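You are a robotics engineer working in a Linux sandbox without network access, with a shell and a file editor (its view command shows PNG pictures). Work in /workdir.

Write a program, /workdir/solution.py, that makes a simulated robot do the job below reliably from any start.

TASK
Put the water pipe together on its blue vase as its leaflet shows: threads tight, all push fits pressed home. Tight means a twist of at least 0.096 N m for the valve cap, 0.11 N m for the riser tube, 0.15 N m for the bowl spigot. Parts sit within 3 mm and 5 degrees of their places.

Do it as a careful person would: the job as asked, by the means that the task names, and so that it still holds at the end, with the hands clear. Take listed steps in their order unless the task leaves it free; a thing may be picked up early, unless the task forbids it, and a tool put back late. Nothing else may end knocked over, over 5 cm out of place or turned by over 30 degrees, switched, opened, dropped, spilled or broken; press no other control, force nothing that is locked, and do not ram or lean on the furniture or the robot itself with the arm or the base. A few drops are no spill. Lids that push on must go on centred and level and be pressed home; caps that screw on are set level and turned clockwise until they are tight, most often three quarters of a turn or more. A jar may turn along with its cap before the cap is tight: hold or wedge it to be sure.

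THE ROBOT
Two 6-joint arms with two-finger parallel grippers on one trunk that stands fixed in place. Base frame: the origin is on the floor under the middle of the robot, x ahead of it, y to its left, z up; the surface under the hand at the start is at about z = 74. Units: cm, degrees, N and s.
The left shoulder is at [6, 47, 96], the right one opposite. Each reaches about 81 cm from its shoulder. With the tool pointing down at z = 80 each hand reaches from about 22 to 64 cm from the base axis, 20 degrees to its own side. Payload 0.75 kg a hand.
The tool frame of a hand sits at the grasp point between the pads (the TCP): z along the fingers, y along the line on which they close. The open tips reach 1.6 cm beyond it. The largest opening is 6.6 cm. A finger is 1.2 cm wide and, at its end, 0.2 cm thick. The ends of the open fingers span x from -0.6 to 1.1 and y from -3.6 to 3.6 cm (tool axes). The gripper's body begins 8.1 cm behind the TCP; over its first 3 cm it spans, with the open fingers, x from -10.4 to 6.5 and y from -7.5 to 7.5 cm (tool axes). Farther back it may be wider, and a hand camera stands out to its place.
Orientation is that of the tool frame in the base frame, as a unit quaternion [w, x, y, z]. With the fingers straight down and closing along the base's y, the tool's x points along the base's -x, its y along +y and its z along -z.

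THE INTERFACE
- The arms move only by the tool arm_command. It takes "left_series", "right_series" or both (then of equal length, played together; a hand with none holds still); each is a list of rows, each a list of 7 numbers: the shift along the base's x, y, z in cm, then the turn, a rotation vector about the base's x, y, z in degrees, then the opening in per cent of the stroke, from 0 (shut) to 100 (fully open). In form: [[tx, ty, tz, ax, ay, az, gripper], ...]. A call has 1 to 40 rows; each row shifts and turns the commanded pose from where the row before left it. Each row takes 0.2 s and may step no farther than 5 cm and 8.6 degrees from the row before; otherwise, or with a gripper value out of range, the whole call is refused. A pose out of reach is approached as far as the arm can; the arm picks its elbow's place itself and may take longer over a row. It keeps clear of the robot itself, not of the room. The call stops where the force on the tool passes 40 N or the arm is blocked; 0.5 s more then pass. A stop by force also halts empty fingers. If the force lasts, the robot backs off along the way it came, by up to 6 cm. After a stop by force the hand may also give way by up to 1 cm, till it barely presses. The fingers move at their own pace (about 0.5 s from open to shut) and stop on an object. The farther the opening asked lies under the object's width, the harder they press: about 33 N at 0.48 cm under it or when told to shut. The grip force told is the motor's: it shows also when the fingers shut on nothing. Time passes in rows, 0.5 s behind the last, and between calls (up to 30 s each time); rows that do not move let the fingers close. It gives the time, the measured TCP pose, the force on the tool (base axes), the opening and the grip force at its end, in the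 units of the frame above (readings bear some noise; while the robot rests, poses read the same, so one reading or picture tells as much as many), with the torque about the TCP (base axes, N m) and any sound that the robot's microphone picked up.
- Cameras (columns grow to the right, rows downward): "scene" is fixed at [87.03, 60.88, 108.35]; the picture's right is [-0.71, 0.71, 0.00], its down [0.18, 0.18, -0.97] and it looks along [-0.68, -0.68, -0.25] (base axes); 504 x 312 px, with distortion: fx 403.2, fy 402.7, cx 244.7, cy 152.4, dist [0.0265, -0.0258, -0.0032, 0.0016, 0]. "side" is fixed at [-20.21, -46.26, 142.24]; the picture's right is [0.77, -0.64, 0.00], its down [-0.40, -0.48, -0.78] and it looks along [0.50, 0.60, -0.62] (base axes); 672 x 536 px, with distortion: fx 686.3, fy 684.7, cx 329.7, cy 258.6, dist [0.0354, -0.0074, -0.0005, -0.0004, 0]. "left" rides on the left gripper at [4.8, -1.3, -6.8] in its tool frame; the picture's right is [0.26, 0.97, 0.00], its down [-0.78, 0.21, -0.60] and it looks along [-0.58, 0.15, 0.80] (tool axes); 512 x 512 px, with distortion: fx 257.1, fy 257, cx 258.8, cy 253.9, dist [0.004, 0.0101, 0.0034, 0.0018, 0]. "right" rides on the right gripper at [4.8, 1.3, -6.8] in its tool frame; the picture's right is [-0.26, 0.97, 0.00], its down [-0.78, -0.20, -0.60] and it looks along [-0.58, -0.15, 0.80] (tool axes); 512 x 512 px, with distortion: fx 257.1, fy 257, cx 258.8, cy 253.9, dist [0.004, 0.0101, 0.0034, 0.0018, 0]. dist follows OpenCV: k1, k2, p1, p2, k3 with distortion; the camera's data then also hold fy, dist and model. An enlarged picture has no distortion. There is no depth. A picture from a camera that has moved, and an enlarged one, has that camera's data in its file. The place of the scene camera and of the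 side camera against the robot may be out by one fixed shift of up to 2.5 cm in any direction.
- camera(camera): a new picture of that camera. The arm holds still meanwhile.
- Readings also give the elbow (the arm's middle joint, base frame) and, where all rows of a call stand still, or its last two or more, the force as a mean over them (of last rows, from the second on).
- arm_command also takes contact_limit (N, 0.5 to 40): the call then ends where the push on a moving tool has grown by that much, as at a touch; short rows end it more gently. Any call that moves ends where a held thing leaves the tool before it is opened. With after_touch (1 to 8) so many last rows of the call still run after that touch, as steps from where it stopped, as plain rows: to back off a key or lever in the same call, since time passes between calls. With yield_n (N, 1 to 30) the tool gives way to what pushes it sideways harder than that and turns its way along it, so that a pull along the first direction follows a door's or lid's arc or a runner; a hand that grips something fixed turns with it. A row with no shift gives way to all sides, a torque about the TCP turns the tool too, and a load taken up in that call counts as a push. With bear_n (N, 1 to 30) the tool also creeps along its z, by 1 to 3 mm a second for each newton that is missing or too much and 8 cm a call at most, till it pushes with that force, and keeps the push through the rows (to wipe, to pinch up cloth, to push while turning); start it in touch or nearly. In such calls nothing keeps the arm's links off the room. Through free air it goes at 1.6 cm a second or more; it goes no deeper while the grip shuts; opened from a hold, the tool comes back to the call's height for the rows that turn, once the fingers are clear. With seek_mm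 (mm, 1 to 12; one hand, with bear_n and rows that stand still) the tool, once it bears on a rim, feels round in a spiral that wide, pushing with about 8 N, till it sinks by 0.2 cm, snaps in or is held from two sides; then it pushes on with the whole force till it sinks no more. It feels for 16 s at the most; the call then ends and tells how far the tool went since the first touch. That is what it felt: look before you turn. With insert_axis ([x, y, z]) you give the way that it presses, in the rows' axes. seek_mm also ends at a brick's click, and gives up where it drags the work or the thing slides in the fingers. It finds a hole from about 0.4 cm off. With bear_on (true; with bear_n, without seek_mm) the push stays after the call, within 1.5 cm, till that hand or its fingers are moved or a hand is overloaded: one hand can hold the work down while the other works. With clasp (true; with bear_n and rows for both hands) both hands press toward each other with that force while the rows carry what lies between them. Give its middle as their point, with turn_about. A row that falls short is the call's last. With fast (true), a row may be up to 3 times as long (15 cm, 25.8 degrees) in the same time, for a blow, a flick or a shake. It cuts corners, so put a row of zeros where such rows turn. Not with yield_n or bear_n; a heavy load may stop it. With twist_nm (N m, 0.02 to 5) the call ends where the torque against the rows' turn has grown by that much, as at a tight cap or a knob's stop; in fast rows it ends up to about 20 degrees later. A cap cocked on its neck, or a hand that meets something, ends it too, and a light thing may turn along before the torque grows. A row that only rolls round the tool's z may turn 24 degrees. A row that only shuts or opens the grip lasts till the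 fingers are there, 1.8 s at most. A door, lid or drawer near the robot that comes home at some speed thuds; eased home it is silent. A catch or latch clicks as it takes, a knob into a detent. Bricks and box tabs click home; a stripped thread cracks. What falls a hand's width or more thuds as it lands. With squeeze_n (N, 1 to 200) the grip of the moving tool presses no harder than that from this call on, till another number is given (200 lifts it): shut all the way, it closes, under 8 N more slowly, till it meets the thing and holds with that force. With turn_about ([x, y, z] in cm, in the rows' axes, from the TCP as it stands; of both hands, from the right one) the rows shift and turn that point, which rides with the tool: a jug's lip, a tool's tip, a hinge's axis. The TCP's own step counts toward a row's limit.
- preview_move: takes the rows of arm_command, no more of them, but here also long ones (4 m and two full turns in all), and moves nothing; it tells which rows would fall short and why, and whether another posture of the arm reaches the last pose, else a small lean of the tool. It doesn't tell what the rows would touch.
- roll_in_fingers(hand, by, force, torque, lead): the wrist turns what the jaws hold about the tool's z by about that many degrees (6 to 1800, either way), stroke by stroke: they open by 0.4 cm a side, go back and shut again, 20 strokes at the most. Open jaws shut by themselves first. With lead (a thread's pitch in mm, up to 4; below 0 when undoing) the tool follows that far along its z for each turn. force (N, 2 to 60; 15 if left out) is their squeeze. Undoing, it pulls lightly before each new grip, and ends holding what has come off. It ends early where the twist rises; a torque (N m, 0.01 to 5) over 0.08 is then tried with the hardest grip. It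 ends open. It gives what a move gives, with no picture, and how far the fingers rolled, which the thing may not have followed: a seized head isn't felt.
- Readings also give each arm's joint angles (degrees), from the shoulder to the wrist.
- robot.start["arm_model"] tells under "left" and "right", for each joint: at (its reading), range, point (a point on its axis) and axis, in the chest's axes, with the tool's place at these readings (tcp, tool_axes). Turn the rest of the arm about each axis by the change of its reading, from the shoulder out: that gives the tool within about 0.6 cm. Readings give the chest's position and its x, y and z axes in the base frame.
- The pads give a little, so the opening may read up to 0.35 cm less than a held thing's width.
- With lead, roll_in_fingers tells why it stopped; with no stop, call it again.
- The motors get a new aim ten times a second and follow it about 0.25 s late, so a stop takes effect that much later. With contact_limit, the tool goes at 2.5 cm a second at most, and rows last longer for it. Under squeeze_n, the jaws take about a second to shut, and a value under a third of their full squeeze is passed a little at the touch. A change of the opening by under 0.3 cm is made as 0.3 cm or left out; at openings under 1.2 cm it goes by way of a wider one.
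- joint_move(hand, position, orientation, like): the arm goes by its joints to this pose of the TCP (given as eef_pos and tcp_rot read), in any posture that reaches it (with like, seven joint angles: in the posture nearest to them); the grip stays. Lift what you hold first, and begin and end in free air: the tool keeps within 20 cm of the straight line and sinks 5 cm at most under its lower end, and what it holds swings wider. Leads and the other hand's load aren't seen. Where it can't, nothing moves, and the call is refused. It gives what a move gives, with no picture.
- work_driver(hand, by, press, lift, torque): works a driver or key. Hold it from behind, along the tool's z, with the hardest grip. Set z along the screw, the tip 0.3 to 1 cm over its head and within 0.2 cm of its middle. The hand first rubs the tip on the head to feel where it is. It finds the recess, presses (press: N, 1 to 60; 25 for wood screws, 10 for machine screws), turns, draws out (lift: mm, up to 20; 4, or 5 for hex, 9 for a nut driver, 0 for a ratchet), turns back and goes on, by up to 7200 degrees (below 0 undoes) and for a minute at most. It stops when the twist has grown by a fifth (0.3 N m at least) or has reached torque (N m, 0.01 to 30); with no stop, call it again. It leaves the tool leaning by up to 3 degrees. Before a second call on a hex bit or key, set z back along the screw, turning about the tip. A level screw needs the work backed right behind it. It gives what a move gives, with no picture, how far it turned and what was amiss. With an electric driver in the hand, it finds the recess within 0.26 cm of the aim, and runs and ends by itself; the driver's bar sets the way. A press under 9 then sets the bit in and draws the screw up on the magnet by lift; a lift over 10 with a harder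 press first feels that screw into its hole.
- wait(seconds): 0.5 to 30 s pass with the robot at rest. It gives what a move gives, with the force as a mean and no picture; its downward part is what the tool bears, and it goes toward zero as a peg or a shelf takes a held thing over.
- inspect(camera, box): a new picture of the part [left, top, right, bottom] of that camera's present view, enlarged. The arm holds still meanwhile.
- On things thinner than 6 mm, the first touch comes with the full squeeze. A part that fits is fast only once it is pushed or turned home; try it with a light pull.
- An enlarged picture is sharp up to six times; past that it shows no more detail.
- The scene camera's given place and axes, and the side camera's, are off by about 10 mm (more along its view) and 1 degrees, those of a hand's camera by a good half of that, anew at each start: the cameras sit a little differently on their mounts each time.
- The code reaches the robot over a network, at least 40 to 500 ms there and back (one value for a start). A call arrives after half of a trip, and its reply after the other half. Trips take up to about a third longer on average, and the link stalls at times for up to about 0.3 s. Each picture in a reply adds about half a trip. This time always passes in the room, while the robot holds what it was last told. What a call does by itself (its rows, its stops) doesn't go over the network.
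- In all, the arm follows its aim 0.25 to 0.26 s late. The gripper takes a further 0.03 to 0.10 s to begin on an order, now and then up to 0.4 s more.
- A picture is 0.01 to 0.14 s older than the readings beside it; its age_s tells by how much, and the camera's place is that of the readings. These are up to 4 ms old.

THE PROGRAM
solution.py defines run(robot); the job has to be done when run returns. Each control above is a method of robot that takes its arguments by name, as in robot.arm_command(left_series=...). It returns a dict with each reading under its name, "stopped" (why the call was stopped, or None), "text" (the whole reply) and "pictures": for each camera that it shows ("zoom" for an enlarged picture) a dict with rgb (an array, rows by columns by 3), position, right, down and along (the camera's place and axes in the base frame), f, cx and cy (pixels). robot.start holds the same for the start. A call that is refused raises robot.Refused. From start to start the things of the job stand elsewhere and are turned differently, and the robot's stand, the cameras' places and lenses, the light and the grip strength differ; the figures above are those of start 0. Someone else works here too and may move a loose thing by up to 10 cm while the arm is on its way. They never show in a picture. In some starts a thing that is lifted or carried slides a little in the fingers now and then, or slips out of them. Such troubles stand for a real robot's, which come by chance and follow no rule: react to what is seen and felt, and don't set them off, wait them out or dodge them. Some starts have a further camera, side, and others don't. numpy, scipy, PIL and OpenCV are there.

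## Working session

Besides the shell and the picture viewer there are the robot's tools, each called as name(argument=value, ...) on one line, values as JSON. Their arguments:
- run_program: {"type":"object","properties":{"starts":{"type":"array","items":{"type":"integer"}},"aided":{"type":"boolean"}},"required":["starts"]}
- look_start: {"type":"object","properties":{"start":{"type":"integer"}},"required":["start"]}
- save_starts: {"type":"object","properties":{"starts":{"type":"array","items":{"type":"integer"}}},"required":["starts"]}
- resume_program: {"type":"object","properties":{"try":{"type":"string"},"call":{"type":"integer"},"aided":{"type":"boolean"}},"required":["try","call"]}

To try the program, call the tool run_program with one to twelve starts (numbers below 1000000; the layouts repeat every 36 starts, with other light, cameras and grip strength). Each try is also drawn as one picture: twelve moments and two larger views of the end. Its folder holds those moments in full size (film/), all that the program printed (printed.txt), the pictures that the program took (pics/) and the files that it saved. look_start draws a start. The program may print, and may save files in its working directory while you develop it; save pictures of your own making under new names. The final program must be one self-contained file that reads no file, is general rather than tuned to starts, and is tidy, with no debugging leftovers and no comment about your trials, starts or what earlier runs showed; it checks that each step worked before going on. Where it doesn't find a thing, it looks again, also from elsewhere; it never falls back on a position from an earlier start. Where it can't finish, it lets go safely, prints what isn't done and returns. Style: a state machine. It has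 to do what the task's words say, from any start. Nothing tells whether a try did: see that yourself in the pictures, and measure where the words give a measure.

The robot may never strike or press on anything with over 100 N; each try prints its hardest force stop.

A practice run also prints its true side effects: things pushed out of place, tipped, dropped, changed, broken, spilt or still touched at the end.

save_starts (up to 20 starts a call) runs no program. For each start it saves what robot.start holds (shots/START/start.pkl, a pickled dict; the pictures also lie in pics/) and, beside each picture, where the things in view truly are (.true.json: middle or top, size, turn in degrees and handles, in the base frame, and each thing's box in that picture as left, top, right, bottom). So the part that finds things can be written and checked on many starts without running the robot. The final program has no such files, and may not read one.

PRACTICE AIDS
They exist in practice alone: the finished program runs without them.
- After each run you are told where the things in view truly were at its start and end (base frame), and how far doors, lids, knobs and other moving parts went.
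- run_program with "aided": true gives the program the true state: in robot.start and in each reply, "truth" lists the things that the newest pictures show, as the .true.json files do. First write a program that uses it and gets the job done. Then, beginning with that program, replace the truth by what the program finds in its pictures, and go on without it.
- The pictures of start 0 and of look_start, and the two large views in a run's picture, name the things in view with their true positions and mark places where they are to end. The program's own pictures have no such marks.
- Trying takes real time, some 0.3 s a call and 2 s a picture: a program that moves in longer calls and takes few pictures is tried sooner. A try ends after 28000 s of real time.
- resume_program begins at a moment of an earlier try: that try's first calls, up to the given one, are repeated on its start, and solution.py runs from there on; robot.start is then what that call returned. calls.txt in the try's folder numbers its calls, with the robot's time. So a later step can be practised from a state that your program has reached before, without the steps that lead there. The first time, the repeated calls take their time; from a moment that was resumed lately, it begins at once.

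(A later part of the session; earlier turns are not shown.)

```bash
cd /workdir/dev; cat src/k_job.py | tail -n +301
```

```text
        for depth in (0.17,) if step.name == "ball" else (0.5, step.entry - 0.15):
            lower(depth)
        self.attach(step, self.height(step) if step.snaps or step.torque else 0, 0.06, 1.5)
        self.let_go(arm)
        vase.jostle(0.3)
        inspect(arm.other)
        self.worker = arm
        return self.choose

    def fasten(self):
        step = self.target = self.todo[0]
        return self.press if step.snaps else self.steady if step.torque else self.confirm

    def come_over(self, step, arm, ways, z):
        """Brings the open fingers over a seated part and looks at it; gives the height from which they can leave."""
        thing = self.things[step.name]
        clear = self.height(step) + thing.shape.height - z
        tools = [self.seat(step) @ way for way in ways[::-1]]
        self.approach(arm, backed(tools[-1].shifted(0.5 * EZ), clear + 2.0), *tools)
        thing.base.jostle(0.4)
        if not self.expect_pipe(arm) or thing is not self.newest:
            self.make_sure(arm, thing, insist=False)
        return clear

    def expect_pipe(self, arm):
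        """Makes sure that the pipe has not plainly moved; tells whether the newest part was seen on it."""
        pipe, part = self.look_at_pipe(arm)
        if pipe is False:
            self.things["vase"].trust = SURE
            raise Trouble("the pipe was not seen where it should be")
        return part

    def press(self):
        """Pushes a part home with the fingertips, harder and harder; above the hub only until it snaps."""
        step = self.target
        top, opening = step.press
        self.pressed.append(step)
        tilts, dislike = (range(-72, 73, 12), 0.25) if step is HUB else (range(-24, 25, 4), 0.5)
        cost, arm, way = min(((costs.min() + dislike * abs(tilt), arm, ways[costs.argmin()]) for tilt in tilts
                              for arm, ways, costs in self.over(step, top, opening, tilt=tilt)), key=first)
        if cost == np.inf and step not in self.todo:
            return self.confirm
        if cost == np.inf:
            raise Trouble(f"neither hand can get at the {step.name} from above")

        def tool(height):
            return (self.seat(step) @ way.shifted(height * EZ)).shifted(aside)

        arm.opening = max(opening, 3.5)
        clear = self.come_over(step, arm, [way], top)
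        arm.opening, aside = opening, self.righting() * (step is HEAD)
        for back in (clear - self.height(step), 0.0):
            arm.reach(backed(tool(self.height(step) + 0.5), back), 0.1 if back else 0.13)
        arm.glide(tool(self.height(step)), 0.4, free=False)
        snaps = self.world.sounds["snap"]
        for force in (10, 18, 25, 31, 36, 41, 45):
            if arm.lean(tool(arm.tool.pose.p[2] - tool(0).p[2]), force) or arm.force[2] > 31:
                break
            if step in STEPS[2:] and self.world.sounds["snap"] > snaps and self.unsnapped() <= 0:
                break
        arm.lean(arm.tool.pose, 0)
        arm.glide(backed(tool(0.8), clear + 2.5))
        self.worker = arm
        return self.confirm

    def righting(self):
        """How far beside the pipe's axis to press on the floor of the head, so that its higher side goes down."""
        lean = (self.things["head"].pose.axis - self.seat(HEAD).axis) * [1, 1, 0]
        return lean * (4.5 - 0.8 / max(norm(lean), 0.05))

    def unsnapped(self):
        """How many of the push fits so far were not heard to snap home, or were heard to pop out again."""
        fits = sum(step.snaps for step in STEPS if step not in self.todo[1:])
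        return fits - self.world.sounds["snap"] + self.world.sounds["pop"]

    def hub_bare(self):
        """Whether the hub is in and can be got at from above."""
        return HUB not in self.todo and not self.things["riser"].parent

    def swivel(self):
        """Turns the pipe by its hub until the hose port is handy to hold."""
        vase, z, count, arcs = self.things["vase"], 9.6, round(self.skew() / 15), []
        for arm, ways, costs in self.over(HUB, z, Arm.STROKE, *self.pipe()):
            for i, j in itertools.product(range(len(ways)), repeat=2):
                if abs(ways[i].R[1, 1]) > 0.99 and i != j:
                    run = np.linspace(i, j, abs(j - i) + 1).round().astype(int)
                    arcs.append((costs[run].max() + 3 * abs(j - i - count), arm, [ways[k] for k in run]))
        cost, arm, arc = min(arcs, key=first)
        self.tries += 1
        if cost == np.inf:
            raise Trouble("neither hand has room to turn the pipe")
        arm.spread()
        clear = self.come_over(HUB, arm, arc, z)
        arm.reach(self.seat(HUB) @ arc[0], 0.15)
        arm.set_fingers(0)
        before = arm.tool.pose
        arm.move([arm.tool.solve(pose.R, pose.p, arm.tool.q)[0] for pose in (self.seat(HUB) @ way for way in arc)], 1.0, False)
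        vase.local = vase.local.turned(rot(EZ * rotvec(arm.tool.pose.R @ before.R.T)), vase.local.p)
        vase.jostle()
        arm.resync()
        arm.set_fingers(Arm.STROKE)
        arm.glide(arm.tool.pose.shifted((clear + 2.5) * EZ))
        self.expect_pipe(arm)
        return self.choose

    def steady(self):
        """Has one hand hold the hub, which would else turn along with a thread."""
        step, hub = self.todo[0], self.things["hub"]
        cost, self.arc, hold = self.turning(step)
        if cost == np.inf:
            raise Trouble(f"the hands have no room to turn the {step.name} and to hold the hub")
        self.grasp(hold.arm, hub, hold.grip, hub.pose)
        hold.arm.steadies, self.worker = True, hold.arm.other
        return self.screw

    def screw(self):
        """Turns a part stroke by stroke, until two strokes in a row have ended at more than its torque."""
        step, arm, arc = self.todo[0], self.worker, self.arc
        thing, vase, (z, width), start = self.things[step.name], self.things["vase"], step.pinch, self.seat(step)

        def tool(turn, height):
            return spun_like(self.seat(step), start) @ Pose(rot(-EZ * turn)) @ arc[0].shifted(height * EZ)

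        def twist(turn, height, push=0.0):
            pose = tool(turn, height)
            arm.move([arm.tool.solve(pose.R, pose.p, arm.tool.q)[0]], 1.0, False, push)
            return arm.torque[2]

        def stroke(height, stiff):
            turn, twists = 0, [0.0]
            while turn < 15 * len(arc) - 15 and stiff < 9 and arm.width > width - 0.45:
                turn += 5 if stiff else 15 - turn % 15
                twists.append(twist(turn, height, 4.0) - idle)
                stiff = stiff + 1 if twists[-1] > 0.07 else 0
                if min(twists[-2:]) > step.torque + 0.05:
                    return min(twists[-2:])
            return 0.0

        arm.opening, ends = width + AMPLE, [0.0]
        clear = self.come_over(step, arm, arc, z)
        idle = np.mean([twist(turn, clear + 2.5) for turn in range(8, 40, 7)])
        for _ in range(100 // (len(arc) - 1) + 4):
            arm.opening = width + SCANT
            arm.reach(tool(0, self.height(step)), 0.12)
            arm.set_fingers(0)
            if abs(arm.width - width + 0.15) > 0.4:
                raise Trouble(f"the fingers closed to {arm.width} cm at the {step.name}")
            ends.append(stroke(self.height(step), int(ends[-1] > 0)))
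            arm.set_fingers(width + SCANT)
            arm.resync()
            thing.loosen(variances([0.03, 0.03, 0.1], 1.0 + angle(thing.local.axis, EZ)))
            vase.loosen_about(thing.middle, variances([0.2, 0.2, 0.01], [0.05, 0.05, 4.0]))
            self.expect_pipe(arm)
            if min(ends[-2:]) > 0:
                print(f"The {step.name} took a twist of {max(ends[-2:]):.2f} N m.")
                arm.glide(arm.tool.pose.shifted((clear + 2) * EZ))
                self.let_go(arm.other)
                return self.confirm
            if norm(rotvec(self.seat(step).R @ start.R.T)) > 8 + len(arc):
                raise Trouble(f"the pipe turned along with the {step.name}")
            twist(0, self.height(step) + 0.15)
        raise Trouble(f"the {step.name} did not come tight")

    def in_place(self, step, arm):
        """Whether a camera shows a part sitting on its seat; of the ball only the colour can be seen."""
        thing = self.things[step.name]
        if step.name == "ball":
            shot = Shot(self.world, arm, arm.box_round(thing.middle, 2.0))
            return shot.tint(shot.match(thing, thing.shape), thing.name) > 0.3
        thing.loosen(variances([0.05, 0.05, 0.3], 2.0))
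        seen = all(map(any, zip(self.look_at_pipe(arm), self.look_at_pipe(arm, thing.middle - EZ, thing.shape.radius + 3))))
        return seen and self.entered(step) and self.height(step) < 0.22 and angle(thing.local.axis, EZ) < 4.5

    def witnesses(self, step):
        """The arms whose cameras may show a part, first as they stand and then from other sides."""
        arm, sights = self.worker.other, []
        yield self.worker if step.name == "ball" else arm
        self.worker.claims = []
        for camera in (arm, arm, self.worker):
            sights.append(self.watch(camera, self.newest, self.things[step.onto], shunned=sights))
            yield camera

    def suspect(self, step):
        """The part to press next, if any. A push beside the pipe's axis can lever the white seal out, with a pop."""
        heard, self.pops = self.pops, self.world.sounds["pop"]
        levered = self.pops > heard and self.unsnapped() > 0 or any(each in OFF_AXIS for each in self.pressed[-1:])
        if levered and step is not STEPS[0] and len(self.pressed) < 12:
            return HUB
        for each, presses in ((step, 1 + step.snaps), (OFF_AXIS[-1], 1)):
            if self.unsnapped() > 0 and each.press and each not in self.todo[1:] and self.pressed.count(each) < presses:
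                return each
        return None

    def confirm(self):
        step = self.todo[0]
        self.target = self.suspect(step)
        if self.target:
            return self.press
        self.things["vase"].jostle(0.4)
        self.world.settle(self.things["vase"])
        if not any(self.in_place(step, arm) for arm in self.witnesses(step)):
            self.newest.trust = SURE
            raise Trouble(f"the {step.name} was not seen to sit in its place")
        if step is HEAD and angle(self.newest.local.axis, EZ) > 1.0 and self.pressed.count(HEAD) < 4:
            return self.fasten
        if self.unsnapped() > 0:
            print(f"The {step.name} sits in its place, but one of the push fits was not heard to snap home.")
        self.world.sounds["snap"] += self.unsnapped()
        self.attach(step, 0.0, 0.015, 0.25)
        self.todo.pop(0)
        self.tries, self.states, self.pressed, self.worker.failures, self.worker.other.failures = 0, 0, [], [], []
        return self.choose

    # ------------------------------------------------------------ getting out of trouble, and ending

    def recover(self):
        """Frees empty fingers and backs each hand out to where it began its close work."""
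        if self.floor > TABLE:
            return self.survey
        for arm in sorted(self.arms, key=lambda arm: arm.steadies):
            arm.resync()
            claims, arm.claims = arm.claims, []
            if arm.steadies:
                self.let_go(arm)
            elif claims:
                arm.failures.append(arm.tool.at(claims[-1]))
                if not arm.held:
                    arm.set_fingers(arm.width + 0.8)
                here, outside = arm.tool.pose, arm.tool.at(claims[0]).p
                out = unit(outside - arm.failures[-1].p)
                arm.glide(here.shifted(out * (out @ (outside - here.p))), free=False)
        if self.newest.base.name == "vase":
            self.things["vase"].trust = SURE
        return self.choose

    def give_up(self):
        """Backs the hands out and puts down what they hold."""
        with contextlib.suppress(*self.mishaps):
            self.recover()
        for arm in self.arms * 3:
            with contextlib.suppress(*self.mishaps):
                self.errand = arm.held and self.dumping(arm)
                if self.errand:
                    low = self.carrying(self.errand.goal)
                    self.approach(arm, low.shifted(5 * EZ), low)
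                    arm.glide(low, 0.5, free=False)
                    self.let_go(arm)
        return self.finish

    def finish(self):
        for arm in self.arms:
            with contextlib.suppress(*self.mishaps):
                self.park(arm)
        print("Not done: " + ", ".join(step.name for step in self.todo) if self.todo else "The water pipe is put together.")


def run(robot):
    Job(robot).run()
```

```bash
cd /workdir/dev; cat src/i_look.py; cat src/f_arm.py
```

```text
# ---------------------------------------------------------------- getting about and looking round

COLOURED = ("blue", "clay", "green", "orange", "wood", "brass", "red")
GREY = ("white", "black", "steel")
WORK_MIDDLE = np.array([40.0, 0.0, TABLE])
BOXES = ([128, 0, 384, 256], [0, 0, 256, 256], [256, 0, 512, 256])
POINTERS = ("hub", "black seal", "valve cap")


def verdict(checks):
    """True if any of these checks saw its thing, else False if any missed it in plain view, else None."""
    return max((bool(check) for check in checks if check is not None), default=None)


class Crew:
    """The two arms, which keep out of each other's way and lend each other their eyes."""

    def __init__(self, robot):
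        self.world = World(robot)
        self.arms, self.things, self.chart = self.world.arms, self.world.things, self.world.chart
        self.floor, self.todo, self.reserved = TABLE + 15, list(STEPS), []

    @property
    def newest(self):
        """The part that is being fitted; those fitted before it move only with the vase."""
        return self.things[self.todo[0].name] if self.todo else None

    def seat(self, step):
        """The pose in which a part is home; once the hub is in, it is turned as the hub is."""
        pose, hub = self.things[step.onto].pose @ step.seat, self.things["hub"]
        return spun_like(pose, hub.pose) if hub.base.name == "vase" else pose

    def space(self, arm, *unless, headroom=0.0):
        return Space(self.world, arm, max(self.floor, TABLE + headroom), self.reserved, unless)

    def travel(self, arm, goal):
        """Takes an arm to a posture round all that is known to be in the way."""
        for attempt, margin in enumerate((2.0, 1.95, 1.8, 1.2, 0.7)):
            route = self.space(arm).route(goal, margin)
            if route is not None:
                arm.move(route, 3.0 if arm.held else 4.0)
                if abs(arm.tool.q - goal).max() < 6:
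                    return
            elif attempt == 0 and goal is not PARK and not arm.other.busy:
                self.park(arm.other)
        raise Trouble(f"the {arm.hand} arm found no clear way")

    def park(self, arm):
        arm.claims = arm.other.claims = []
        self.travel(arm, PARK)

    def approach(self, arm, pose, *later):
        """Takes the tool to a pose, with the other arm clear of that and of the poses that are to follow."""
        near = arm.tool.solve(later[-1].R, later[-1].p)[0]
        postures = np.array([arm.tool.solve(each.R, each.p, near)[0] for each in (pose, *later)])
        space, arm.other.claims = self.space(arm), []
        arm.failures.append(later[-1])
        if space.gaps(postures[:1], hand_balls(round(arm.opening, 1)))[0] < -0.5:
            raise Trouble(f"the {arm.hand} arm has no room where it should go")
        if not arm.other.busy and space.apart(postures, space.balls()).min() < 2.5:
            self.park(arm.other)
        self.travel(arm, postures[0])
        arm.failures.pop()
        arm.claims = list(postures)

    def go_see(self, arm, *view):
        """Takes an arm to the best viewpoint, if there is one, high enough to clear parts that may have strayed."""
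        q = self.space(arm, headroom=4.0).viewpoint(*view)
        if q is not None:
            self.travel(arm, q)
        return q is not None

    def calibrate(self, arm):
        """Learns where the hand's camera sits, from pictures of the fingers at two openings."""
        for opening in (3.0, Arm.STROKE):
            arm.set_fingers(opening)
            shot = Shot(self.world, arm, [120, 120, 400, 400])
            fit = shot.match(arm.tool, fingers(round(arm.width, 2))[0])
            if fit.score > 0.3:
                shot.absorb(arm.tool, fit)

    def hope(self, wanted, near):
        """Rates the chart's squares as places of missing things: near a point, or among the other parts."""
        leads = [thing.middle for thing in self.world.known() if thing.name not in FIXTURES and thing.trust > SURE]
        middle = np.mean([*leads, WORK_MIDDLE], 0) if near is None else near
        hope = np.exp(-norm((self.chart.spots - middle)[..., :2] / ([28, 40] if near is None else 14), axis=-1) ** (
            2 if near is None else 1))
        hope *= np.clip(self.chart.away(self.chart.clutter()) / 8, 0.05, 1)
        if self.things["leaflet"].known:
            behind = self.things["leaflet"].pose.inv @ self.chart.spots
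            hope *= (behind[..., 0] < -8) | (abs(behind[..., 1]) > 21)
        for thing in map(self.things.get, wanted):
            if 0 < thing.trust <= SURE:
                hope += 6 * (norm((self.chart.spots - thing.middle)[..., :2], axis=-1) < 6)
        return hope

    def search(self, wanted, views, near=None):
        """Looks over the table, from one place after another, until the wanted things are found."""
        self.chart.searched[:] = 0
        sights = [EZ]
        for count in range(views):
            if all(self.things[name].trust > SURE for name in wanted):
                break
            promise = ndimage.gaussian_filter(self.hope(wanted, near) * 0.4 ** self.chart.searched, 7, mode="constant")
            spot = self.chart.spots[np.unravel_index(promise.argmax(), promise.shape)]
            self.chart.searched += norm(self.chart.spots - spot, axis=-1) < 9
            arm = min(self.arms, key=lambda arm: norm(spot - arm.model.shoulder))
            ring = spot + np.array([4 * level(azimuth) + EZ for azimuth in range(0, 360, 45)])
            if norm((arm.other.tool.pose.p - spot)[:2]) < 32:
                self.park(arm.other)
            arm.spread()
            arm.other.claims = []
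            if self.go_see(arm, ring, (30, 34, 40), (50, 62, 74, 86), lambda sight, distance: (
                    -3 * sight[:, 2] - distance / 10 - (sight @ np.transpose(sights)).max(1) ** 9)):
                sights.append(unit(spot - arm.tool.camera.pose.p))
                self.sweep(arm, len(wanted) == 1 or count > 7)

    def sweep(self, arm, fallen):
        self.world.relax()
        shots = [Shot(self.world, arm, box) for box in BOXES]
        for shot in shots:
            self.world.review(shot)
            self.world.scan(shot, COLOURED, fallen)
        if self.floor > TABLE:
            self.world.seek_leaflet(arm)
        for shot in shots:
            self.world.scan(shot, GREY, fallen)
        for shot in shots:
            self.chart.add(shot)

    def pipe(self):
        """The vase and the parts that are fast on it, those that show most clearly first."""
        parts = [thing for thing in self.world.known() if thing.base.name == "vase" and thing is not self.newest]
        return sorted(parts, key=lambda part: (PAINT[part.name] == "steel", -part.shape.radius))

    def look(self, arm, thing, margin=1.0):
        """Checks a thing in a close picture."""
        return self.world.check(Shot.of(self.world, arm, thing, margin), thing, thing if thing is self.newest else thing.base)

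    def look_at_pipe(self, arm, point=None, radius=None):
        """Checks the pipe and then the newest part, in a picture of one place or of it all; gives both verdicts."""
        vase = self.things["vase"]
        if point is None:
            top = self.seat(self.todo[0]) @ self.newest.pivot
            point, radius = (vase.middle + top) / 2, max(norm(vase.middle - top) / 2 + 3, 8)
        shot = Shot(self.world, arm, arm.box_round(point, radius))
        fits = {part.name: self.world.check(shot, part, None if part.name in ("hose spigot", "riser", "dish") else vase, 0.45)
                for part in self.pipe() if part.name == self.todo[0].onto or part.name != "ball" and shot.shows(part.middle)}
        seen = verdict(fits.values()) if verdict(map(fits.get, POINTERS)) is not False else False
        return seen, self.world.check(shot, self.newest, self.newest)

    def make_sure(self, arm, thing, insist=True):
        """Checks that a thing is where it is believed to be, if need be through the other hand's camera."""
        seen = self.look(arm, thing)
        if insist and seen and seen.score < 0.6 and not thing.parent:
            self.world.reconsider(arm, thing, seen)
        if not seen and (insist or seen is False):
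            if not arm.other.busy:
                self.watch(arm.other, thing, arm.tool)
            if not self.look(arm.other, thing):
                lost = thing if thing is self.newest else thing.base
                lost.trust = SURE if lost.parent or lost.name == "vase" else 0.0
                raise Trouble(f"the {thing.name} was not seen where it should be")

    def find_again(self, thing):
        """Looks for a thing near its place in a hand or on the pipe, and then over the table."""
        placed = thing.parent or thing.name == "vase"
        if not ((placed or thing.middle[2] > TABLE + 7) and self.find_near(thing)):
            thing.trust *= not placed
            self.search([thing.name], 10, thing.middle if thing.sightings else None)
            if not thing.known or thing.name == "vase" and not self.find_near(thing):
                thing.trust, thing.sightings = min(thing.trust, SURE), thing.sightings * bool(placed)
                raise Trouble(f"the {thing.name} was not found")
        thing.trust = max(thing.trust, SURE + 0.01)
        self.world.settle(self.things["vase"])
        for arm in self.arms:
            if arm.held and arm.held.parent is not arm.tool:
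                arm.held = None

    def find_near(self, thing):
        """Looks from one side after another, ever more widely, round the place where a thing is believed to be."""
        arm = min((arm for arm in self.arms if not arm.held), key=lambda arm: norm(thing.middle - arm.model.shoulder))
        pointers, sights = [part for part in self.pipe() if part.name in POINTERS and part.base is thing], []
        for share in (1, 3, 7) if thing.name == "vase" else (1, 2, 3):
            thing.jostle(0.7 if thing is arm.other.held else share)
            sights.append(self.watch(arm, thing, arm.tool, thing.middle + 8 * bool(pointers) * EZ, sights))
            if thing is arm.other.held:
                pairs = itertools.product(*((range(0, 360, 12), [0]) if thing.shape.round else [range(-84, 85, 12)] * 2))
                found = self.find_turn(arm, thing, [thing], PINCH, [rot(EY * a) @ rot(thing.local.axis * b) for a, b in pairs])
            else:
                fit = self.look(arm, thing, 1 + share)
                found = fit and fit.score > 0.45 and fit.weakest() > 0.15 and (not pointers or self.find_turn(
                    arm, thing, pointers, thing.middle + 9 * EZ, [rot(EZ * turn) for turn in range(0, 360, 10)]))
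            if found:
                return True
        return False

    def find_turn(self, arm, thing, parts, point, rotations):
        """Tries these rotations of a thing, about a point of what bears it, against a picture of its parts."""
        start, middle = thing.local, thing.pose @ thing.local.inv @ point
        shot = Shot(self.world, arm, arm.box_round(middle, 1.3 * thing.shape.radius + 1))
        inward, blockers = shot.camera.pose.inv, shot.blockers(*(part.shape for part in parts), SHAPES["hose spigot"])

        def agreement(R, closely=False):
            thing.local = start.turned(R, point)
            return sum(shot.match(part, part.shape).score if closely else
                       search(shot.view, part.shape, inward @ part.pose, 0.7, blockers)[0][0] for part in parts)

        thing.jostle(0.7)
        likely = [np.eye(3)] + sorted(rotations, key=agreement, reverse=True)[:5]
        agreement(max(likely, key=functools.partial(agreement, closely=True)))
        found = any([self.world.check(shot, part, least=0.47) for part in parts])
        if not found:
            thing.local = start
        return found

    def face_leaflet(self):
        """Looks at the leaflet from far enough off to see both of its ends."""
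        leaflet = self.things["leaflet"]
        spot = leaflet.middle if leaflet.known else WORK_MIDDLE + [30, 0, 12]
        arm = min(self.arms, key=lambda arm: norm(spot - arm.model.shoulder))
        self.park(arm.other)
        if self.go_see(arm, spot[None] - 2 * EX, (42, 48, 54), (15, 25, 35), lambda sight, distance: (
                5 * sight[:, 0] + distance / 10)):
            leaflet.trust /= 2
            self.world.seek_leaflet(arm)

    def watch(self, arm, thing, reference, point=None, shunned=()):
        """Takes an arm to where its camera tells most about how a thing lies against another; gives its line of sight."""
        point, radius = thing.middle if point is None else point, min(thing.shape.radius, 2.0)
        doubt = self.world.doubt_between(thing, reference, point)[:3, :3] + 0.02 ** 2 * np.eye(3)

        def worth(sight, distance):
            along = sight[:, :, None] * sight[:, None]
            gain = (along / 0.012 ** 2 + (np.eye(3) - along) / 0.0015 ** 2) / distance[:, None, None] ** 2
            left = np.trace(np.linalg.inv(np.linalg.inv(doubt) + gain), axis1=1, axis2=2)
            return -np.log(left) - distance / 12 - sum(4 * np.exp(6 * (sight @ old - 1)) for old in shunned)

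        ring = point + np.array([radius * level(azimuth) + z * EZ for azimuth in range(0, 360, 45) for z in (-0.7, 0.7)])
        arm.spread()
        arm.claims = []
        views = ((26, 32), (30, 45)) if thing.name == "vase" else ((15, 19, 24, 31), (12, 24, 38))
        self.go_see(arm, ring, *views, worth)
        return unit(point - arm.tool.camera.pose.p)


# ---------------------------------------------------------------- moving an arm

class Trouble(Exception):
    """A step did not work out; the message tells what was seen or felt."""


class Arm:
    """Drives one arm to true postures, allowing for the give (degrees per N m) and the drag in its joints."""

    STROKE = 6.6
    GIVE = np.array([0.3, 0.155, 0.17, 0.7, 0.35, 1.0])
    DRAG = np.array([0.27, 0.1, 0.08, 0.1, 0.1, 0.28])
    DRAG_UNDER_LOAD = np.array([0.0, 0.08, 0.08, 0.0, 0.0, 0.0])

    def __init__(self, robot, belief, sounds, hand):
        self.robot, self.sounds, self.hand, self.other = robot, sounds, hand, None
        self.model = Kinematics(robot.start, hand)
        motors = self.read(robot.start)
        self.lens = View.of(robot.start["pictures"][hand])
        self.cast = self.lens.prevailing()
        self.tool = Tool(belief, self.model, motors, self.model.forward(motors).inv @ self.lens.pose)
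        self.sense, self.opening, self.held, self.steadies = np.zeros(6), self.STROKE, None, False
        self.claims, self.failures = [], []
        self.aim = self.lead(motors)

    @property
    def busy(self):
        return bool(self.held or self.steadies)

    def read(self, reply):
        self.width, self.force = reply[self.hand + "_width"], np.array(reply[self.hand + "_force"])
        self.torque = np.array(reply[self.hand + "_wrist_torque"])
        axes = Rotation.from_quat(np.roll(reply[self.hand + "_tcp_rot"], -1)).as_matrix()
        motors = np.array(reply[self.hand + "_joint angles"])[Kinematics.MOVING]
        return self.model.refined(motors, 0.03, Pose(axes, reply[self.hand + "_eef_pos"]), (0.02, 0.06))

    def listen(self, reply):
        self.sounds.update(re.findall("snap|pop", str(reply.get("heard"))))
        return reply

    def heed(self, reply):
        for arm in (self, self.other):
            arm.tool.follow(arm.read(reply))
        self.listen(reply)
        for arm in (self, self.other):
            if arm.held and f"({arm.hand} hand): the held thing left" in str(reply["stopped"]):
                thing, arm.held = arm.held, None
                thing.put(thing.pose, variances(0.3, 3.0))
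                thing.trust = 0.0
                raise Trouble(f"the {thing.name} slipped out of the {arm.hand} hand")
        return reply

    def picture(self, box=None):
        if box is None:
            view = View.of(self.listen(self.robot.camera(camera=self.hand))["pictures"][self.hand])
        else:
            view = View.of(self.listen(self.robot.inspect(camera=self.hand, box=box))["pictures"]["zoom"])
        view.cast = self.cast
        self.tool.follow(self.model.refined(self.tool.motors, 0.2, view.pose @ self.tool.mount.inv, (0.01, 0.03)))
        return view

    def box_round(self, point, radius):
        """The square of the camera's picture that shows a ball in the room."""
        uv = self.lens.project(self.tool.camera.pose.inv @ point + radius * np.vstack([np.eye(3), -np.eye(3)]))
        half = int(np.clip(0.55 * np.ptp(uv, axis=0).max(), 43, self.lens.size.min() // 2))
        u, v = np.clip(uv.mean(0), half, self.lens.size - half).astype(int).tolist()
        return [u - half, v - half, u + half, v + half]

    def lag(self, motors, push=0.0):
        """The aim that holds the motors at these angles while the tool pushes down (N), and the drag to either side."""
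        borne = (WEIGHTS.get(self.held.name, 0.3) if self.held else 0.0) - push
        load = self.model.weights(motors) - 0.01 * np.degrees(borne * self.model.jacobian(motors)[2])
        return motors - self.GIVE * load, self.DRAG + self.DRAG_UNDER_LOAD * abs(load)

    def lead(self, motors, push=0.0):
        middle, drag = self.lag(motors, push)
        return middle + self.sense * drag

    def resync(self):
        self.aim = self.lead(self.tool.motors)

    def play(self, aims, pace):
        """Takes the aim through these motor angles, at up to pace cm a row."""
        rows, before = [], self.model.forward(self.aim)
        for aim in aims:
            rates = [self.model.jacobian(q) @ (aim - self.aim) for q in np.linspace(self.aim, aim, 5)]
            count = int(max(max(norm(rate[:3]) / pace, norm(rate[3:]) / min(7.8, 8 * pace)) for rate in rates)) + 1
            shares = np.r_[np.arange(0.5 if pace > 2 else 1, count), count] / count
            for pose in map(self.model.forward, self.aim + shares[:, None] * (aim - self.aim)):
                rows.append([*difference(pose, before, np.zeros(3)).tolist(), 100 * self.opening / self.STROKE])
                before = pose
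            self.aim = aim
        for start in range(0, len(rows), 40):
            reply = self.heed(self.robot.arm_command(**{self.hand + "_series": rows[start:start + 40]}))
            if reply["stopped"] or "can't take that pose" in reply["text"]:
                self.resync()
                return reply["stopped"]
        return None

    def move(self, postures, pace=4.0, free=True, push=0.0):
        """Goes through true postures: in free air, till it has swung out, or else perhaps held up by what it touches."""
        aims, motors = [], self.tool.motors
        middle, drag = self.lag(motors, push)
        self.sense = np.clip((self.aim - middle) / drag, -1, 1)
        for goal in map(self.tool.motors_for, postures):
            sense, most = self.sense, np.minimum(0.8 + 0.3 * abs(goal - motors), 1)
            self.sense = np.clip(sense + (goal - motors) / 0.1, np.minimum(-most, sense), np.maximum(most, sense))
            if abs(sense - self.sense)[:3].max() > 1:
                aims.append(self.lead(motors, push))
            aims.append(self.lead(goal, push))
            motors = goal
        rest = 1 + int(1 + pace) if free else 1
        stopped = self.play(aims + aims[-1:] * rest, pace)
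        if free:
            self.resync()
            if stopped:
                raise Trouble(f"the {self.hand} arm was stopped: {stopped}")
        return stopped

    def glide(self, pose, pace=1.0, free=True):
        """Takes the tool to a pose along a straight line."""
        here = self.tool.pose
        shares = np.linspace(0, 1, int(norm(pose.p - here.p) / 2.5) + 2)[1:]
        solved = [self.tool.solve(step.R, step.p, self.tool.q) for step in (here.toward(pose, s) for s in shares)]
        if min(room for _, room in solved) < -4:
            raise Trouble(f"a place is beyond the reach of the {self.hand} arm")
        return self.move([q for q, _ in solved], pace, free)

    def reach(self, pose, within, point=PINCH, pace=1.0):
        """Glides to a pose and corrects, until a point of the tool is within so many cm of its place."""
        miss = pose @ point - self.tool.pose @ point
        for attempt in range(6):
            if norm(miss * [1, 1, 0.6]) < within * (1 + attempt / 8):
                break
            askew = norm(rotvec(pose.R @ self.tool.pose.R.T)) > 1.0
            self.glide(pose if askew or norm(miss) > 1.0 else self.tool.pose.shifted(miss), pace)
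            before, miss = miss, pose @ point - self.tool.pose @ point
            stuck = attempt and norm(miss) > 0.2 + 1.5 * within and norm(miss - before) < 0.08
            if stuck or miss[2] < -0.4 and self.force[2] > 14:
                raise Trouble(f"the {self.hand} hand met something on its way")

    def lean(self, pose, force):
        """Pushes straight down with about this force (N) on what holds the tool up at a pose."""
        here, below = (self.tool.motors_for(self.tool.solve(pose.R, pose.p - depth * EZ, self.tool.q)[0]) for depth in (0, 1))
        self.sense = np.clip(3 * (below - here), -1, 1) * min(force / 5, 1)
        return self.play([self.lead(here, force)] * 3, 0.5)

    def set_fingers(self, opening):
        self.opening = float(np.clip(opening, 0.0, self.STROKE))
        self.play([self.aim], 1.0)

    def spread(self):
        """Has empty fingers open during the next move, which clears the camera's view."""
        if not self.held:
            self.opening = self.STROKE
```

```bash
cd /workdir/dev; cat src/g_sight.py
```

```text
# ---------------------------------------------------------------- learning from pictures

WORK_SPACE = np.array([[17.0, -54.0], [82.0, 54.0]])
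LONG = ("hub", "riser", "hose spigot")
SURE = 0.28
SYMMETRY = {"hub": 180, "rack": 360, "block": 90}


def resting(name, pose):
    """The pose nearest to this one in which a thing rests firmly on the table."""
    middle, firm = pose @ SHAPES[name].middle, rests(name)[name in ("hub", "hose spigot"):]
    rest = min(firm, key=lambda rest: abs(angle(rest.axis, EZ) - angle(pose.axis, EZ)))
    pose = pose.turned(swing(pose.axis, rot(EZ * (heading(pose.axis) - heading(rest.axis))) @ rest.axis), middle)
    if name == "hub":
        pose = pose.turned(swing(pose.R[:, 0], pose.R[:, 0] * [1, 1, 0]), middle)
    return pose.shifted(EZ * (rest @ SHAPES[name].middle - middle))


def sunk(name, pose):
    """How far a thing with this pose would reach down into the table."""
    return TABLE - (pose @ SHAPES[name].corners)[:, 2].min()


class Shot:
    """A picture from a hand's camera, to be used before that arm moves on."""

    def __init__(self, world, arm, box=None):
        self.world, self.arm, self.camera = world, arm, arm.tool.camera
        self.view = arm.picture(box)

    @classmethod
    def of(cls, world, arm, thing, margin=1.0):
        return cls(world, arm, arm.box_round(thing.middle, thing.shape.radius + margin))

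    def blockers(self, *unless):
        inward = self.camera.pose.inv
        return [(shape, inward @ pose) for shape, pose in self.world.solids() if shape not in unless]

    def shows(self, point):
        point = self.camera.pose.inv @ point
        return point[2] > 1 and self.view.holds(self.view.project(point))

    def slopes(self, frame, shape):
        point = frame.pose @ shape.middle
        return twice(self.camera.pose.R.T) @ (frame.slopes(point) - self.camera.slopes(point))

    def match(self, frame, shape, slack=variances([0.06, 0.06, 0.15], 1.0)):
        slopes = self.slopes(frame, shape)
        doubt = 2 * slopes @ self.world.belief.doubt @ slopes.T + slack
        return find(self.view, shape, self.camera.pose.inv @ frame.pose, self.blockers(shape), doubt)

    def tint(self, fit, name):
        """The share of a fitted thing that has the right colour."""
        points = fit.pose @ fit.shape.facing(fit.pose.inv.p)
        points = points[self.view.holds(self.view.project(points)) & ~hidden(points, fit.blockers)]
        if len(points) < 3:
            return 0.0
        return painted(sample(self.view.colour, self.view.project(points)[None]), PAINT[name]).mean()

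    def convinces(self, fit, name):
        """Whether a fit is whole enough to stand for a new find; seen end-on, a long part is like any knob."""
        pose = self.camera.pose @ fit.pose
        slopes = self.camera.slopes(pose.p)[2]
        if sunk(name, pose) > 1.2 + 2 * math.sqrt(slopes @ self.world.belief.doubt @ slopes) + 2 * (name == "ball"):
            return False
        if name in LONG and abs(fit.pose.axis @ unit(fit.pose.p)) > 0.93 and fit.score < 0.55:
            return False
        whole = fit.share > 0.6 or fit.outline.length > 65
        return whole and fit.weakest() > (0.25 if name in (*LONG, "rack") else 0.38) and self.tint(fit, name) > 0.3

    def below(self, uv, height):
        """The point at this height that a pixel shows."""
        camera = self.camera.pose
        ray = self.view.ray(uv) @ camera.R.T
        return camera.p + ray * (height - camera.p[2]) / np.minimum(ray[..., 2:], -0.05)

    def beside(self, solids):
        """The pixels that look at the work space and show none of these placed shapes."""
        w, h = self.view.size
        spots = self.below(np.stack(np.meshgrid(np.arange(2, w, 4), np.arange(2, h, 4)), -1), TABLE + 2)
        mask = ((spots[..., :2] > WORK_SPACE[0]) & (spots[..., :2] < WORK_SPACE[1])).all(-1)
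        mask = cv2.resize(mask.astype(np.uint8), (w, h))
        for shape, pose in solids:
            for solid in shape.solids:
                points = pose @ solid.corners
                if (points[:, 2] > 0.8).sum() > 2:
                    points[:, 2] = np.maximum(points[:, 2], 0.8)
                    corners = cv2.convexHull(self.view.project(points).astype(np.int32))
                    cv2.fillConvexPoly(mask, corners, 0)
                    cv2.polylines(mask, [corners], True, 0, 9)
        return mask > 0

    def patches(self, paint, radius, mask):
        """The pixels at the middles of patches of about this colour and size."""
        colour = self.view.colour
        here = painted(colour, paint) & mask
        if paint == "steel":
            shine = np.log(colour[..., 2] + 0.3)
            streaked = cv2.dilate(abs(shine - cv2.GaussianBlur(shine, (0, 0), 3)), np.ones((5, 5), np.uint8)) > 0.07
            here = streaked & (cv2.erode(here.astype(np.uint8), np.ones((7, 7), np.uint8)) > 0)
        if paint == "white":
            here &= colour[..., 2] > 1.2
        here = pooled(here.astype(np.float32), 4)
        size = 0.2 * radius * self.view.f / (self.camera.pose.p[2] - TABLE)
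        strength = cv2.GaussianBlur(here, (0, 0), 0.6 * size) - cv2.GaussianBlur(here, (0, 0), 1.8 * size)
        found = []
        while strength.max() > 0.07 and len(found) < 5:
            v, u = np.unravel_index(strength.argmax(), strength.shape)
            found.append(np.array([4 * u + 2, 4 * v + 2]))
            cv2.circle(strength, (int(u), int(v)), int(1.3 * size) + 2, 0, -1)
        return found

    def guesses(self, name, uv, reach, fallen):
        """How well each way of resting near this pixel suits the picture, as (score, name, pose in the room)."""
        shape, camera, found = SHAPES[name], self.camera.pose, []
        blockers = self.blockers(shape)
        props = [blocker for blocker in blockers if blocker[0] in (SHAPES["rack"], SHAPES["block"])]
        for rest in rests(name)[:None if fallen else 2 if name in LONG else 1]:
            middles = np.array([self.below(uv, (rest @ shape.middle)[2] + rise) for rise in (0, 0.7, 2.3)])
            spot = middles[hidden(camera.inv @ (middles - 0.4 * EZ), props).argmin()] - rest @ shape.middle
            upright = abs(rest.axis[2]) > 0.99
            for yaw in range(0, SYMMETRY.get(name, 1) if upright else 360, 15 if shape.radius > 3.5 else 10 if name in LONG else 30):
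                pose = camera.inv @ Pose(rot(EZ * yaw), spot) @ rest
                if yaw == 0:
                    near = [blocker for blocker in blockers if in_line(shape, pose, *blocker)]
                score, pose = search(self.view, shape, pose, reach, near)[0]
                found.append((score, name, camera @ pose))
        return sorted(found, key=first, reverse=True)

    def sheet(self):
        """The pose of the leaflet, as a sheet brighter than all round it, and how many cm of its border agree."""
        shine = cv2.dilate(self.view.tone.min(2), np.ones((3, 3), np.uint8))
        paper = cv2.dilate(painted(self.view.colour, "paper").astype(np.uint8), np.ones((5, 5), np.uint8))
        rays = self.view.ray(np.stack(np.meshgrid(*map(np.arange, self.view.size // 8)), -1).reshape(-1, 2) * 8 + 4)
        free = ~hidden(20 * rays, self.blockers()[:4]).reshape(self.view.size[::-1] // 8)
        foot, top = SHAPES["leaflet"].corners[[0, 4]] * [1, 0, 1]
        up, long = unit(top - foot), norm(top - foot)
        border = [(foot + y * EY + s * long * up, up * (2 * s - 1)) for y in range(-18, 19, 4) for s in (0, 1)]
        border += [(foot + 21 * s * EY + h * up, s * EY) for h in range(3, 30, 4) for s in (1, -1)]
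        points = np.array([[point - 0.6 * out, point + 0.9 * out] for point, out in border])
        spots = np.stack(np.meshgrid(np.arange(58, 88, 0.8), np.arange(-32, 18, 1.0), [TABLE]), -1).reshape(-1, 3)
        found = []
        for yaw in range(-14, 15, 2):
            uv = self.view.project(self.camera.pose.inv @ (points @ rot(EZ * yaw).T + spots[:, None, None]))
            u, v = np.moveaxis(np.clip(uv, 0, self.view.size - 1).astype(int), -1, 0)
            agree = np.clip((shine[v, u] @ [1, -1]) / 10, 0, 1) * paper[v, u][..., 0] - 0.5
            length = 8 * (agree * (self.view.holds(uv) & free[v // 8, u // 8]).all(-1)).sum(1)
            found.append((length.max(), Pose(rot(EZ * yaw), spots[length.argmax()])))
        return max(found, key=first)

    def absorb(self, frame, fit, limit=35.0):
        """Corrects the belief by a fit, unless the two are too much at odds."""
        middle = fit.pose @ fit.shape.middle
        flaw = variances(0.015, 200 if fit.shape is SHAPES["ball"] else min(1.0, 2.0 / fit.shape.radius))
        squashed = any(arm.held is frame and "seal" in frame.name for arm in self.world.arms)
        flaw[:3, :3] += np.outer(middle, middle) * ((0.06 if squashed else 0.012) / min(fit.shape.radius, 4.0)) ** 2
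        for coarseness in (30.0, 1.0):
            slopes = fit.root @ self.slopes(frame, fit.shape)
            miss = -fit.misfit(self.camera.pose.inv @ frame.pose)
            noise = coarseness * (1 + (0.52 / fit.score) ** 7) * (np.eye(6) + fit.root @ flaw @ fit.root.T)
            if coarseness > 1:
                fit.surprise = self.world.belief.surprise(slopes, miss, noise / 15)
                if fit.surprise > limit:
                    return False
            self.world.belief.learn(slopes, miss, noise)
        return True


class Chart:
    """What the pictures have shown of the table top, in squares of 1 cm."""

    def __init__(self):
        x, y = np.meshgrid(*(np.arange(low, high + 1) for low, high in WORK_SPACE.T), indexing="ij")
        self.spots = np.stack([x, y, np.full(x.shape, TABLE)], -1)
        self.seen, self.bare, self.searched, self.inside = np.zeros((4, *x.shape))

    def add(self, shot):
        points = shot.camera.pose.inv @ self.spots
        uv = shot.view.project(points)
        seen = shot.view.holds(uv) & (sample(shot.beside(shot.blockers()).astype(np.float32), uv) > 0.5)
        seen = seen * np.clip((60 - norm(points, axis=-1)) / 20, 0, 1)
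        self.seen += seen
        self.searched += seen
        self.bare += seen * (sample(shot.view.colour, uv)[..., 1] < 0.22)

    def wipe(self, spot, radius):
        stale = (norm((self.spots - spot)[..., :2], axis=-1) < radius) & (self.bare < 0.1 * self.seen)
        self.seen[stale] = 0

    def away(self, squares):
        """For each square, the distance to the nearest of these."""
        return ndimage.distance_transform_edt(~squares) if squares.any() else np.full(squares.shape, 99.0)

    def fence(self, points):
        """Notes how far each square lies inside the area that these points span."""
        sides = ConvexHull(points[:, :2]).equations
        self.inside = -(self.spots[..., :2] @ sides[:, :2].T + sides[:, 2]).max(-1)

    def clutter(self):
        """Squares on which something other than the table or a known thing was seen, and unseen ones beyond the fence."""
        return ndimage.binary_opening(np.where(self.seen > 0.3, self.bare < 0.1 * self.seen, self.inside < -4), np.ones((2, 2)))

    def read(self, values, points):
        return ndimage.map_coordinates(values, np.moveaxis(points[..., :2] - WORK_SPACE[0], -1, 0), order=1, mode="nearest")


class World:
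    def __init__(self, robot):
        self.belief, self.chart, self.sounds = Belief(), Chart(), collections.Counter()
        self.arms = [Arm(robot, self.belief, self.sounds, hand) for hand in HANDS]
        self.arms[0].other, self.arms[1].other = self.arms[::-1]
        self.things = {name: Thing(self.belief, name) for name in SHAPES}

    def known(self):
        return [thing for thing in self.things.values() if thing.known]

    def solids(self):
        hands = [(shape, arm.tool.pose) for arm in self.arms for shape in fingers(round(arm.width, 2))]
        return hands + [(thing.shape, thing.pose) for thing in self.known()]

    def pin(self, thing, pose, shift, turn, limit=20.0):
        """Learns that a thing has a pose, along those of the room's axes for which the deviation is small."""
        slopes, noise = thing.slopes(thing.middle), variances(shift, turn)
        miss = difference(pose, thing.pose, thing.pivot)
        if self.belief.surprise(slopes, miss, noise) < limit:
            self.belief.learn(slopes, miss, noise)

    def settle(self, thing, slack=1.0):
        """Learns that a thing rests on the table, if it seems to."""
        pose = resting(thing.name, thing.pose)
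        upright = abs(pose.axis[2]) > 0.99
        rack = self.things["rack"]
        if thing.name == "ball" and sunk("ball", thing.pose) < 0:
            return
        if upright or rack.known and norm(rack.middle - thing.middle) > 13:
            self.pin(thing, pose, slack * np.array([9, 9, 0.03 if upright else 0.08]),
                     slack * np.array([0.2, 0.2, 90]) if upright else 90, limit=14.0)

    def relax(self):
        """Lets newer pictures count for more than older ones."""
        for arm in self.arms:
            arm.tool.relax(0.004)
        for thing in self.known():
            if not thing.parent:
                thing.loosen(variances(0.05, 0.4))

    def doubt_between(self, frame, other, point):
        slopes = frame.slopes(point) - other.slopes(point)
        return slopes @ self.belief.doubt @ slopes.T

    def check(self, shot, thing, mover=None, least=0.36):
        """Looks for a thing where it should be: the fit if it is there, None if it is out of sight, else False.

        The mover is the frame that takes the blame if the thing shows clearly better a little way off.
        """
        fit = shot.match(thing, thing.shape)
        if fit.share < (0.15 if fit.score > 0.65 else 0.3) and fit.outline.length < 10:
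            return None
        if mover and fit.score < 0.62:
            moved = shot.match(thing, thing.shape, variances(0.5, 6.0))
            if moved.score > max(fit.score + 0.12, 0.5) and moved.share > max(0.8 * fit.share, 0.3):
                fit = moved
                mover.jostle()
        if 0.36 <= fit.score < least:
            return None
        patchy = thing.name in LONG and not thing.parent and fit.weakest() < 0.4 * fit.score
        seen = fit.score >= least and not patchy and shot.tint(fit, thing.name) >= 0.25
        if seen and not shot.absorb(thing, fit):
            if mover and fit.score > 0.55:
                mover.jostle()
            seen = shot.absorb(thing, fit)
        if not seen:
            return False if fit.share > 0.6 or fit.outline.length > 10 and fit.score < 0.25 else None
        sight = unit(shot.camera.pose.p - thing.middle)
        if all(angle(sight, other) > 15 for other in thing.sightings):
            thing.sightings.append(sight)
            thing.trust += fit.score - 0.3
        return fit

    def review(self, shot):
        """Checks the known things in a picture, and forgets those that are missed more often than seen."""
        for thing in sorted(self.known(), key=lambda thing: -thing.shape.radius):
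            if thing.name in PAINT and shot.shows(thing.middle):
                seen = thing.trust > SURE and self.check(shot, thing)
                if seen is False and not thing.parent and self.check(Shot.of(self, shot.arm, thing), thing) is False:
                    thing.trust = min(thing.trust - 0.25, SURE)

    def missing(self, name):
        """Whether a thing is to be looked for; the block is like a bit of the rack, which has to be found first."""
        return self.things[name].trust <= SURE and (name != "block" or self.things["rack"].known)

    def scan(self, shot, paints, fallen):
        """Looks in a picture for the missing things of these colours."""
        for paint in paints:
            for name in filter(self.missing, PAINTS[paint][3]):
                mask = shot.beside(shot.blockers(*[SHAPES["rack"], SHAPES["block"]] * (paint in ("red", "steel") or fallen)))
                radius = min(SHAPES[name].radius, 5.0)
                leads = [shot.guesses(name, uv, 1.0 + 0.6 * radius, fallen)[0] for uv in shot.patches(paint, radius, mask)]
                for score, _, pose in sorted(leads, key=first, reverse=True)[:2]:
                    if score > (0.27 if name in LONG else 0.33) and self.missing(name):
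                        self.identify(shot.arm, name, pose, fallen)

    def identify(self, arm, name, pose, fallen):
        """Takes a close picture of what may be a missing thing, and weighs it against the others of its colour."""
        spot = pose @ SHAPES[name].middle
        shot = Shot(self, arm, arm.box_round(spot, SHAPES[name].radius + 1.2))
        camera = shot.camera.pose
        uv, fits = shot.view.project(camera.inv @ spot), []
        doubt = twice(camera.R.T) @ variances([0.5, 0.5, 0.9], 5.0) @ twice(camera.R)
        for rival in PAINTS[PAINT[name]][3]:
            shape = SHAPES[rival]
            if not self.missing(rival) and norm(self.things[rival].middle - spot) > shape.radius:
                continue
            guesses = shot.guesses(rival, uv, 1.0 + abs(shape.radius - SHAPES[name].radius), fallen or shape.radius < 2.5)
            for score, _, guess in guesses[:2]:
                for spin in (0, 180) if rival == "hub" else (0,):
                    if score > max(0.26, guesses[0][0] - 0.08):
                        fit = find(shot.view, shape, camera.inv @ guess @ Pose(rot(EZ * spin)), shot.blockers(shape), doubt)
                        if shot.convinces(fit, rival):
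                            odd = guess.axis[2] < 0.7 and rival not in LONG and not fallen
                            fits.append(((fit.score - 0.25 - 0.08 * odd) * fit.outline.length ** 0.4, rival, fit))
        if fits:
            _, name, fit = max(fits, key=first)
            if fit.score > 0.44 and fit.score - 0.3 > self.things[name].trust:
                self.admit(shot, self.things[name], fit)

    def reconsider(self, arm, thing, fit):
        """Takes a loose thing to lie in some other way if that suits a close picture clearly better."""
        trust, thing.trust = thing.trust, fit.score - 0.2
        self.identify(arm, thing.name, thing.pose, True)
        thing.trust = trust

    def admit(self, shot, thing, fit):
        pose = shot.camera.pose @ fit.pose
        if thing.name == "ball" or thing.name == "bead" and pose.axis[2] < 0:
            pose = pose.turned(swing(pose.axis, EZ if thing.name == "ball" else -pose.axis), pose @ thing.pivot)
        thing.put(spun_like(pose, thing.pose) if thing.shape.round else pose, variances(4.0, 12.0))
        thing.trust, thing.sightings = fit.score - 0.3, [unit(shot.camera.pose.p - thing.middle)]
        shot.absorb(thing, fit)
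        if thing.trust > SURE:
            self.settle(thing, 8.0)
        else:
            thing.loosen(variances(0.4, 4.0))
        self.chart.wipe(thing.middle, thing.shape.radius + 0.6 * thing.shape.height)

    def seek_leaflet(self, arm):
        length, pose = Shot(self, arm).sheet()
        leaflet = self.things["leaflet"]
        if (length - 25) / 70 > leaflet.trust:
            leaflet.put(pose, variances(1.0, 2.0))
            leaflet.trust = (length - 25) / 70
```

```bash
cd /workdir/dev; W=150 ./sm 044_start148 | head -70
```

```text
78 STATE make_site white seal 156s cpu 51 227M
78 ERRAND right lid 1.99 [29. -7. 74.3] [0. 2.8] tilts 0.05 0.0
87 ERRAND right lid 1.02 [29. -7. 74.3] [-0.14 2.66] tilts 0.62 0.1
87 STATE set_down white seal 185s cpu 63 227M
94 STATE make_site white seal 199s cpu 63 227M
94 ERRAND right vase 4.11 [40. -17. 74.] [0. 9.4] tilts 23.81 24.0
104 ERRAND right vase 1.8 [40. -17. 74.] [-0.05 9.43] tilts 22.75 23.83
104 STATE set_down white seal 222s cpu 71 227M
112 STATE make_site white seal 239s cpu 74 227M
112 ERRAND right white seal 4.48 fit [2.18 2.15] tilts 12.08 12.02
121 ERRAND right white seal 2.44 fit [2.12 2.2] tilts 12.66 12.14
162 r 4 F[1.4 -0.5 15.6] {'heard': 'snap'}
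169 CONFIRM white seal False 0.12 0.17 0
172 CONFIRM white seal True 0.02 0.32 0
172 ERRAND left hub 11.71 fit [4.11 11.55] tilts 31.49 59.96
182 ERRAND left hub 4.87 fit [4.1 11.47] tilts 30.62 60.66
220 r 4 F[4.2 3.1 25.6] {'heard': 'snap'}
225 CONFIRM hub False 0.11 0.19 0
228 CONFIRM hub True -0.0 0.57 0
238 ERRAND right ball 11.66 fit [0. 0.8] tilts 47.96 47.81
251 ERRAND right ball 8.12 fit [-0.02 0.8] tilts 47.8 47.52
273 CONFIRM ball True 0.07 0.0 0
273 ERRAND right black seal 6.86 fit [0. 1.6] tilts 36.04 35.58
286 ERRAND right black seal 4.01 fit [0.09 1.56] tilts 36.51 35.52
325 r 4 F[2.6 2.1 25.6] {'heard': 'snap pop'}
337 r 4 F[3.9 4.3 19.1] {'heard': 'snap'}
343 CONFIRM black seal True 0.01 0.37 0
343 ERRAND right valve cap 9.68 fit [0. 1.4] tilts 36.08 35.91
353 ERRAND right valve cap 3.12 fit [-0.16 1.3] tilts 36.67 35.91
380 PRINT In 'fit': the valve cap did not go in.
381 ERRAND right valve cap 3.34 fit [-0.09 1.3] tilts 36.91 36.73
410 PRINT In 'fit': the valve cap did not go in.
411 ERRAND right valve cap 3.88 fit [-0.06 1.32] tilts 36.5 36.42
449 HOLD 5.45 [4.6 0. 9.7] [-0.95 0. -0.31] 22
545 PRINT The valve cap took a twist of 0.29 N m.
550 CONFIRM valve cap False -0.11 1.23 0
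553 CONFIRM valve cap True -0.02 0.21 0
553 ERRAND left hose spigot 9.19 [36. 11.74 85.59] [0. 1.7] tilts 30.02 41.93
563 ERRAND left hose spigot 4.42 [35.81 11.84 85.62] [-0.04 1.65] tilts 30.53 40.67
563 STATE offer hose spigot 1308s cpu 278 277M
566 ERRAND right hose spigot 1.74 fit [0. 3.35] tilts 79.3 0.19
576 ERRAND right hose spigot 1.89 fit [-0.07 3.37] tilts 79.97 18.68
609 r 4 F[-0.9 -1. 11.2] {'heard': 'pop'}
611 r 4 F[2.2 3.6 27.4] {'heard': 'snap'}
623 r 4 F[2. 2. 18.5] {'heard': 'snap'}
630 CONFIRM hose spigot False 0.08 0.27 0
633 CONFIRM hose spigot True 0.01 0.43 0
633 ERRAND left riser 15.83 [37.05 3.26 84.34] [0. 3.] tilts 29.63 66.67
642 ERRAND left riser 4.82 [37.05 3.26 84.34] [-0.08 3.14] tilts 29.46 66.65
642 STATE offer riser 1524s cpu 324 277M
644 ERRAND right riser 2.35 fit [0. 6.6] tilts 66.65 0.14
655 ERRAND right riser 1.15 fit [-0.25 6.69] tilts 67.33 0.6
679 HOLD 5.44 [4.6 0. 9.7] [-0.95 0. -0.31] 7
707 PRINT In 'screw': the right hand met something on its way.
714 ERRAND right riser 7.56 fit [0. 6.6] tilts 6.14 0.14
723 ERRAND right riser 1.15 fit [-0.06 6.72] tilts 1.6 0.08
727 PRINT In 'fit': the pipe was not seen where it should be.
761 r 18 F[-0.1 1. 9.3] {'heard': 'pop'}
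770 r 28 F[-0.5 -2.3 -0.6] w 0.0 23.6 STOP 5: the held thing left the tool 
770 PRINT In 'choose': the riser slipped out of the right hand.
857 PRINT In 'choose': the vase was not found.
922 PRINT In 'choose': the vase was not found.
985 PRINT In 'choose': the vase was not found.
1059 PRINT In 'choose': the vase was not found.
1132 PRINT In 'choose': the vase was not found.
1204 PRINT In 'choose': the vase was not found.
1204 STATE give_up riser 2743s cpu 596 286M
1204 STATE finish riser 2743s cpu 596 286M
1206 PRINT Not done: riser collar bead dish bowl spigot orange seal head lid
```

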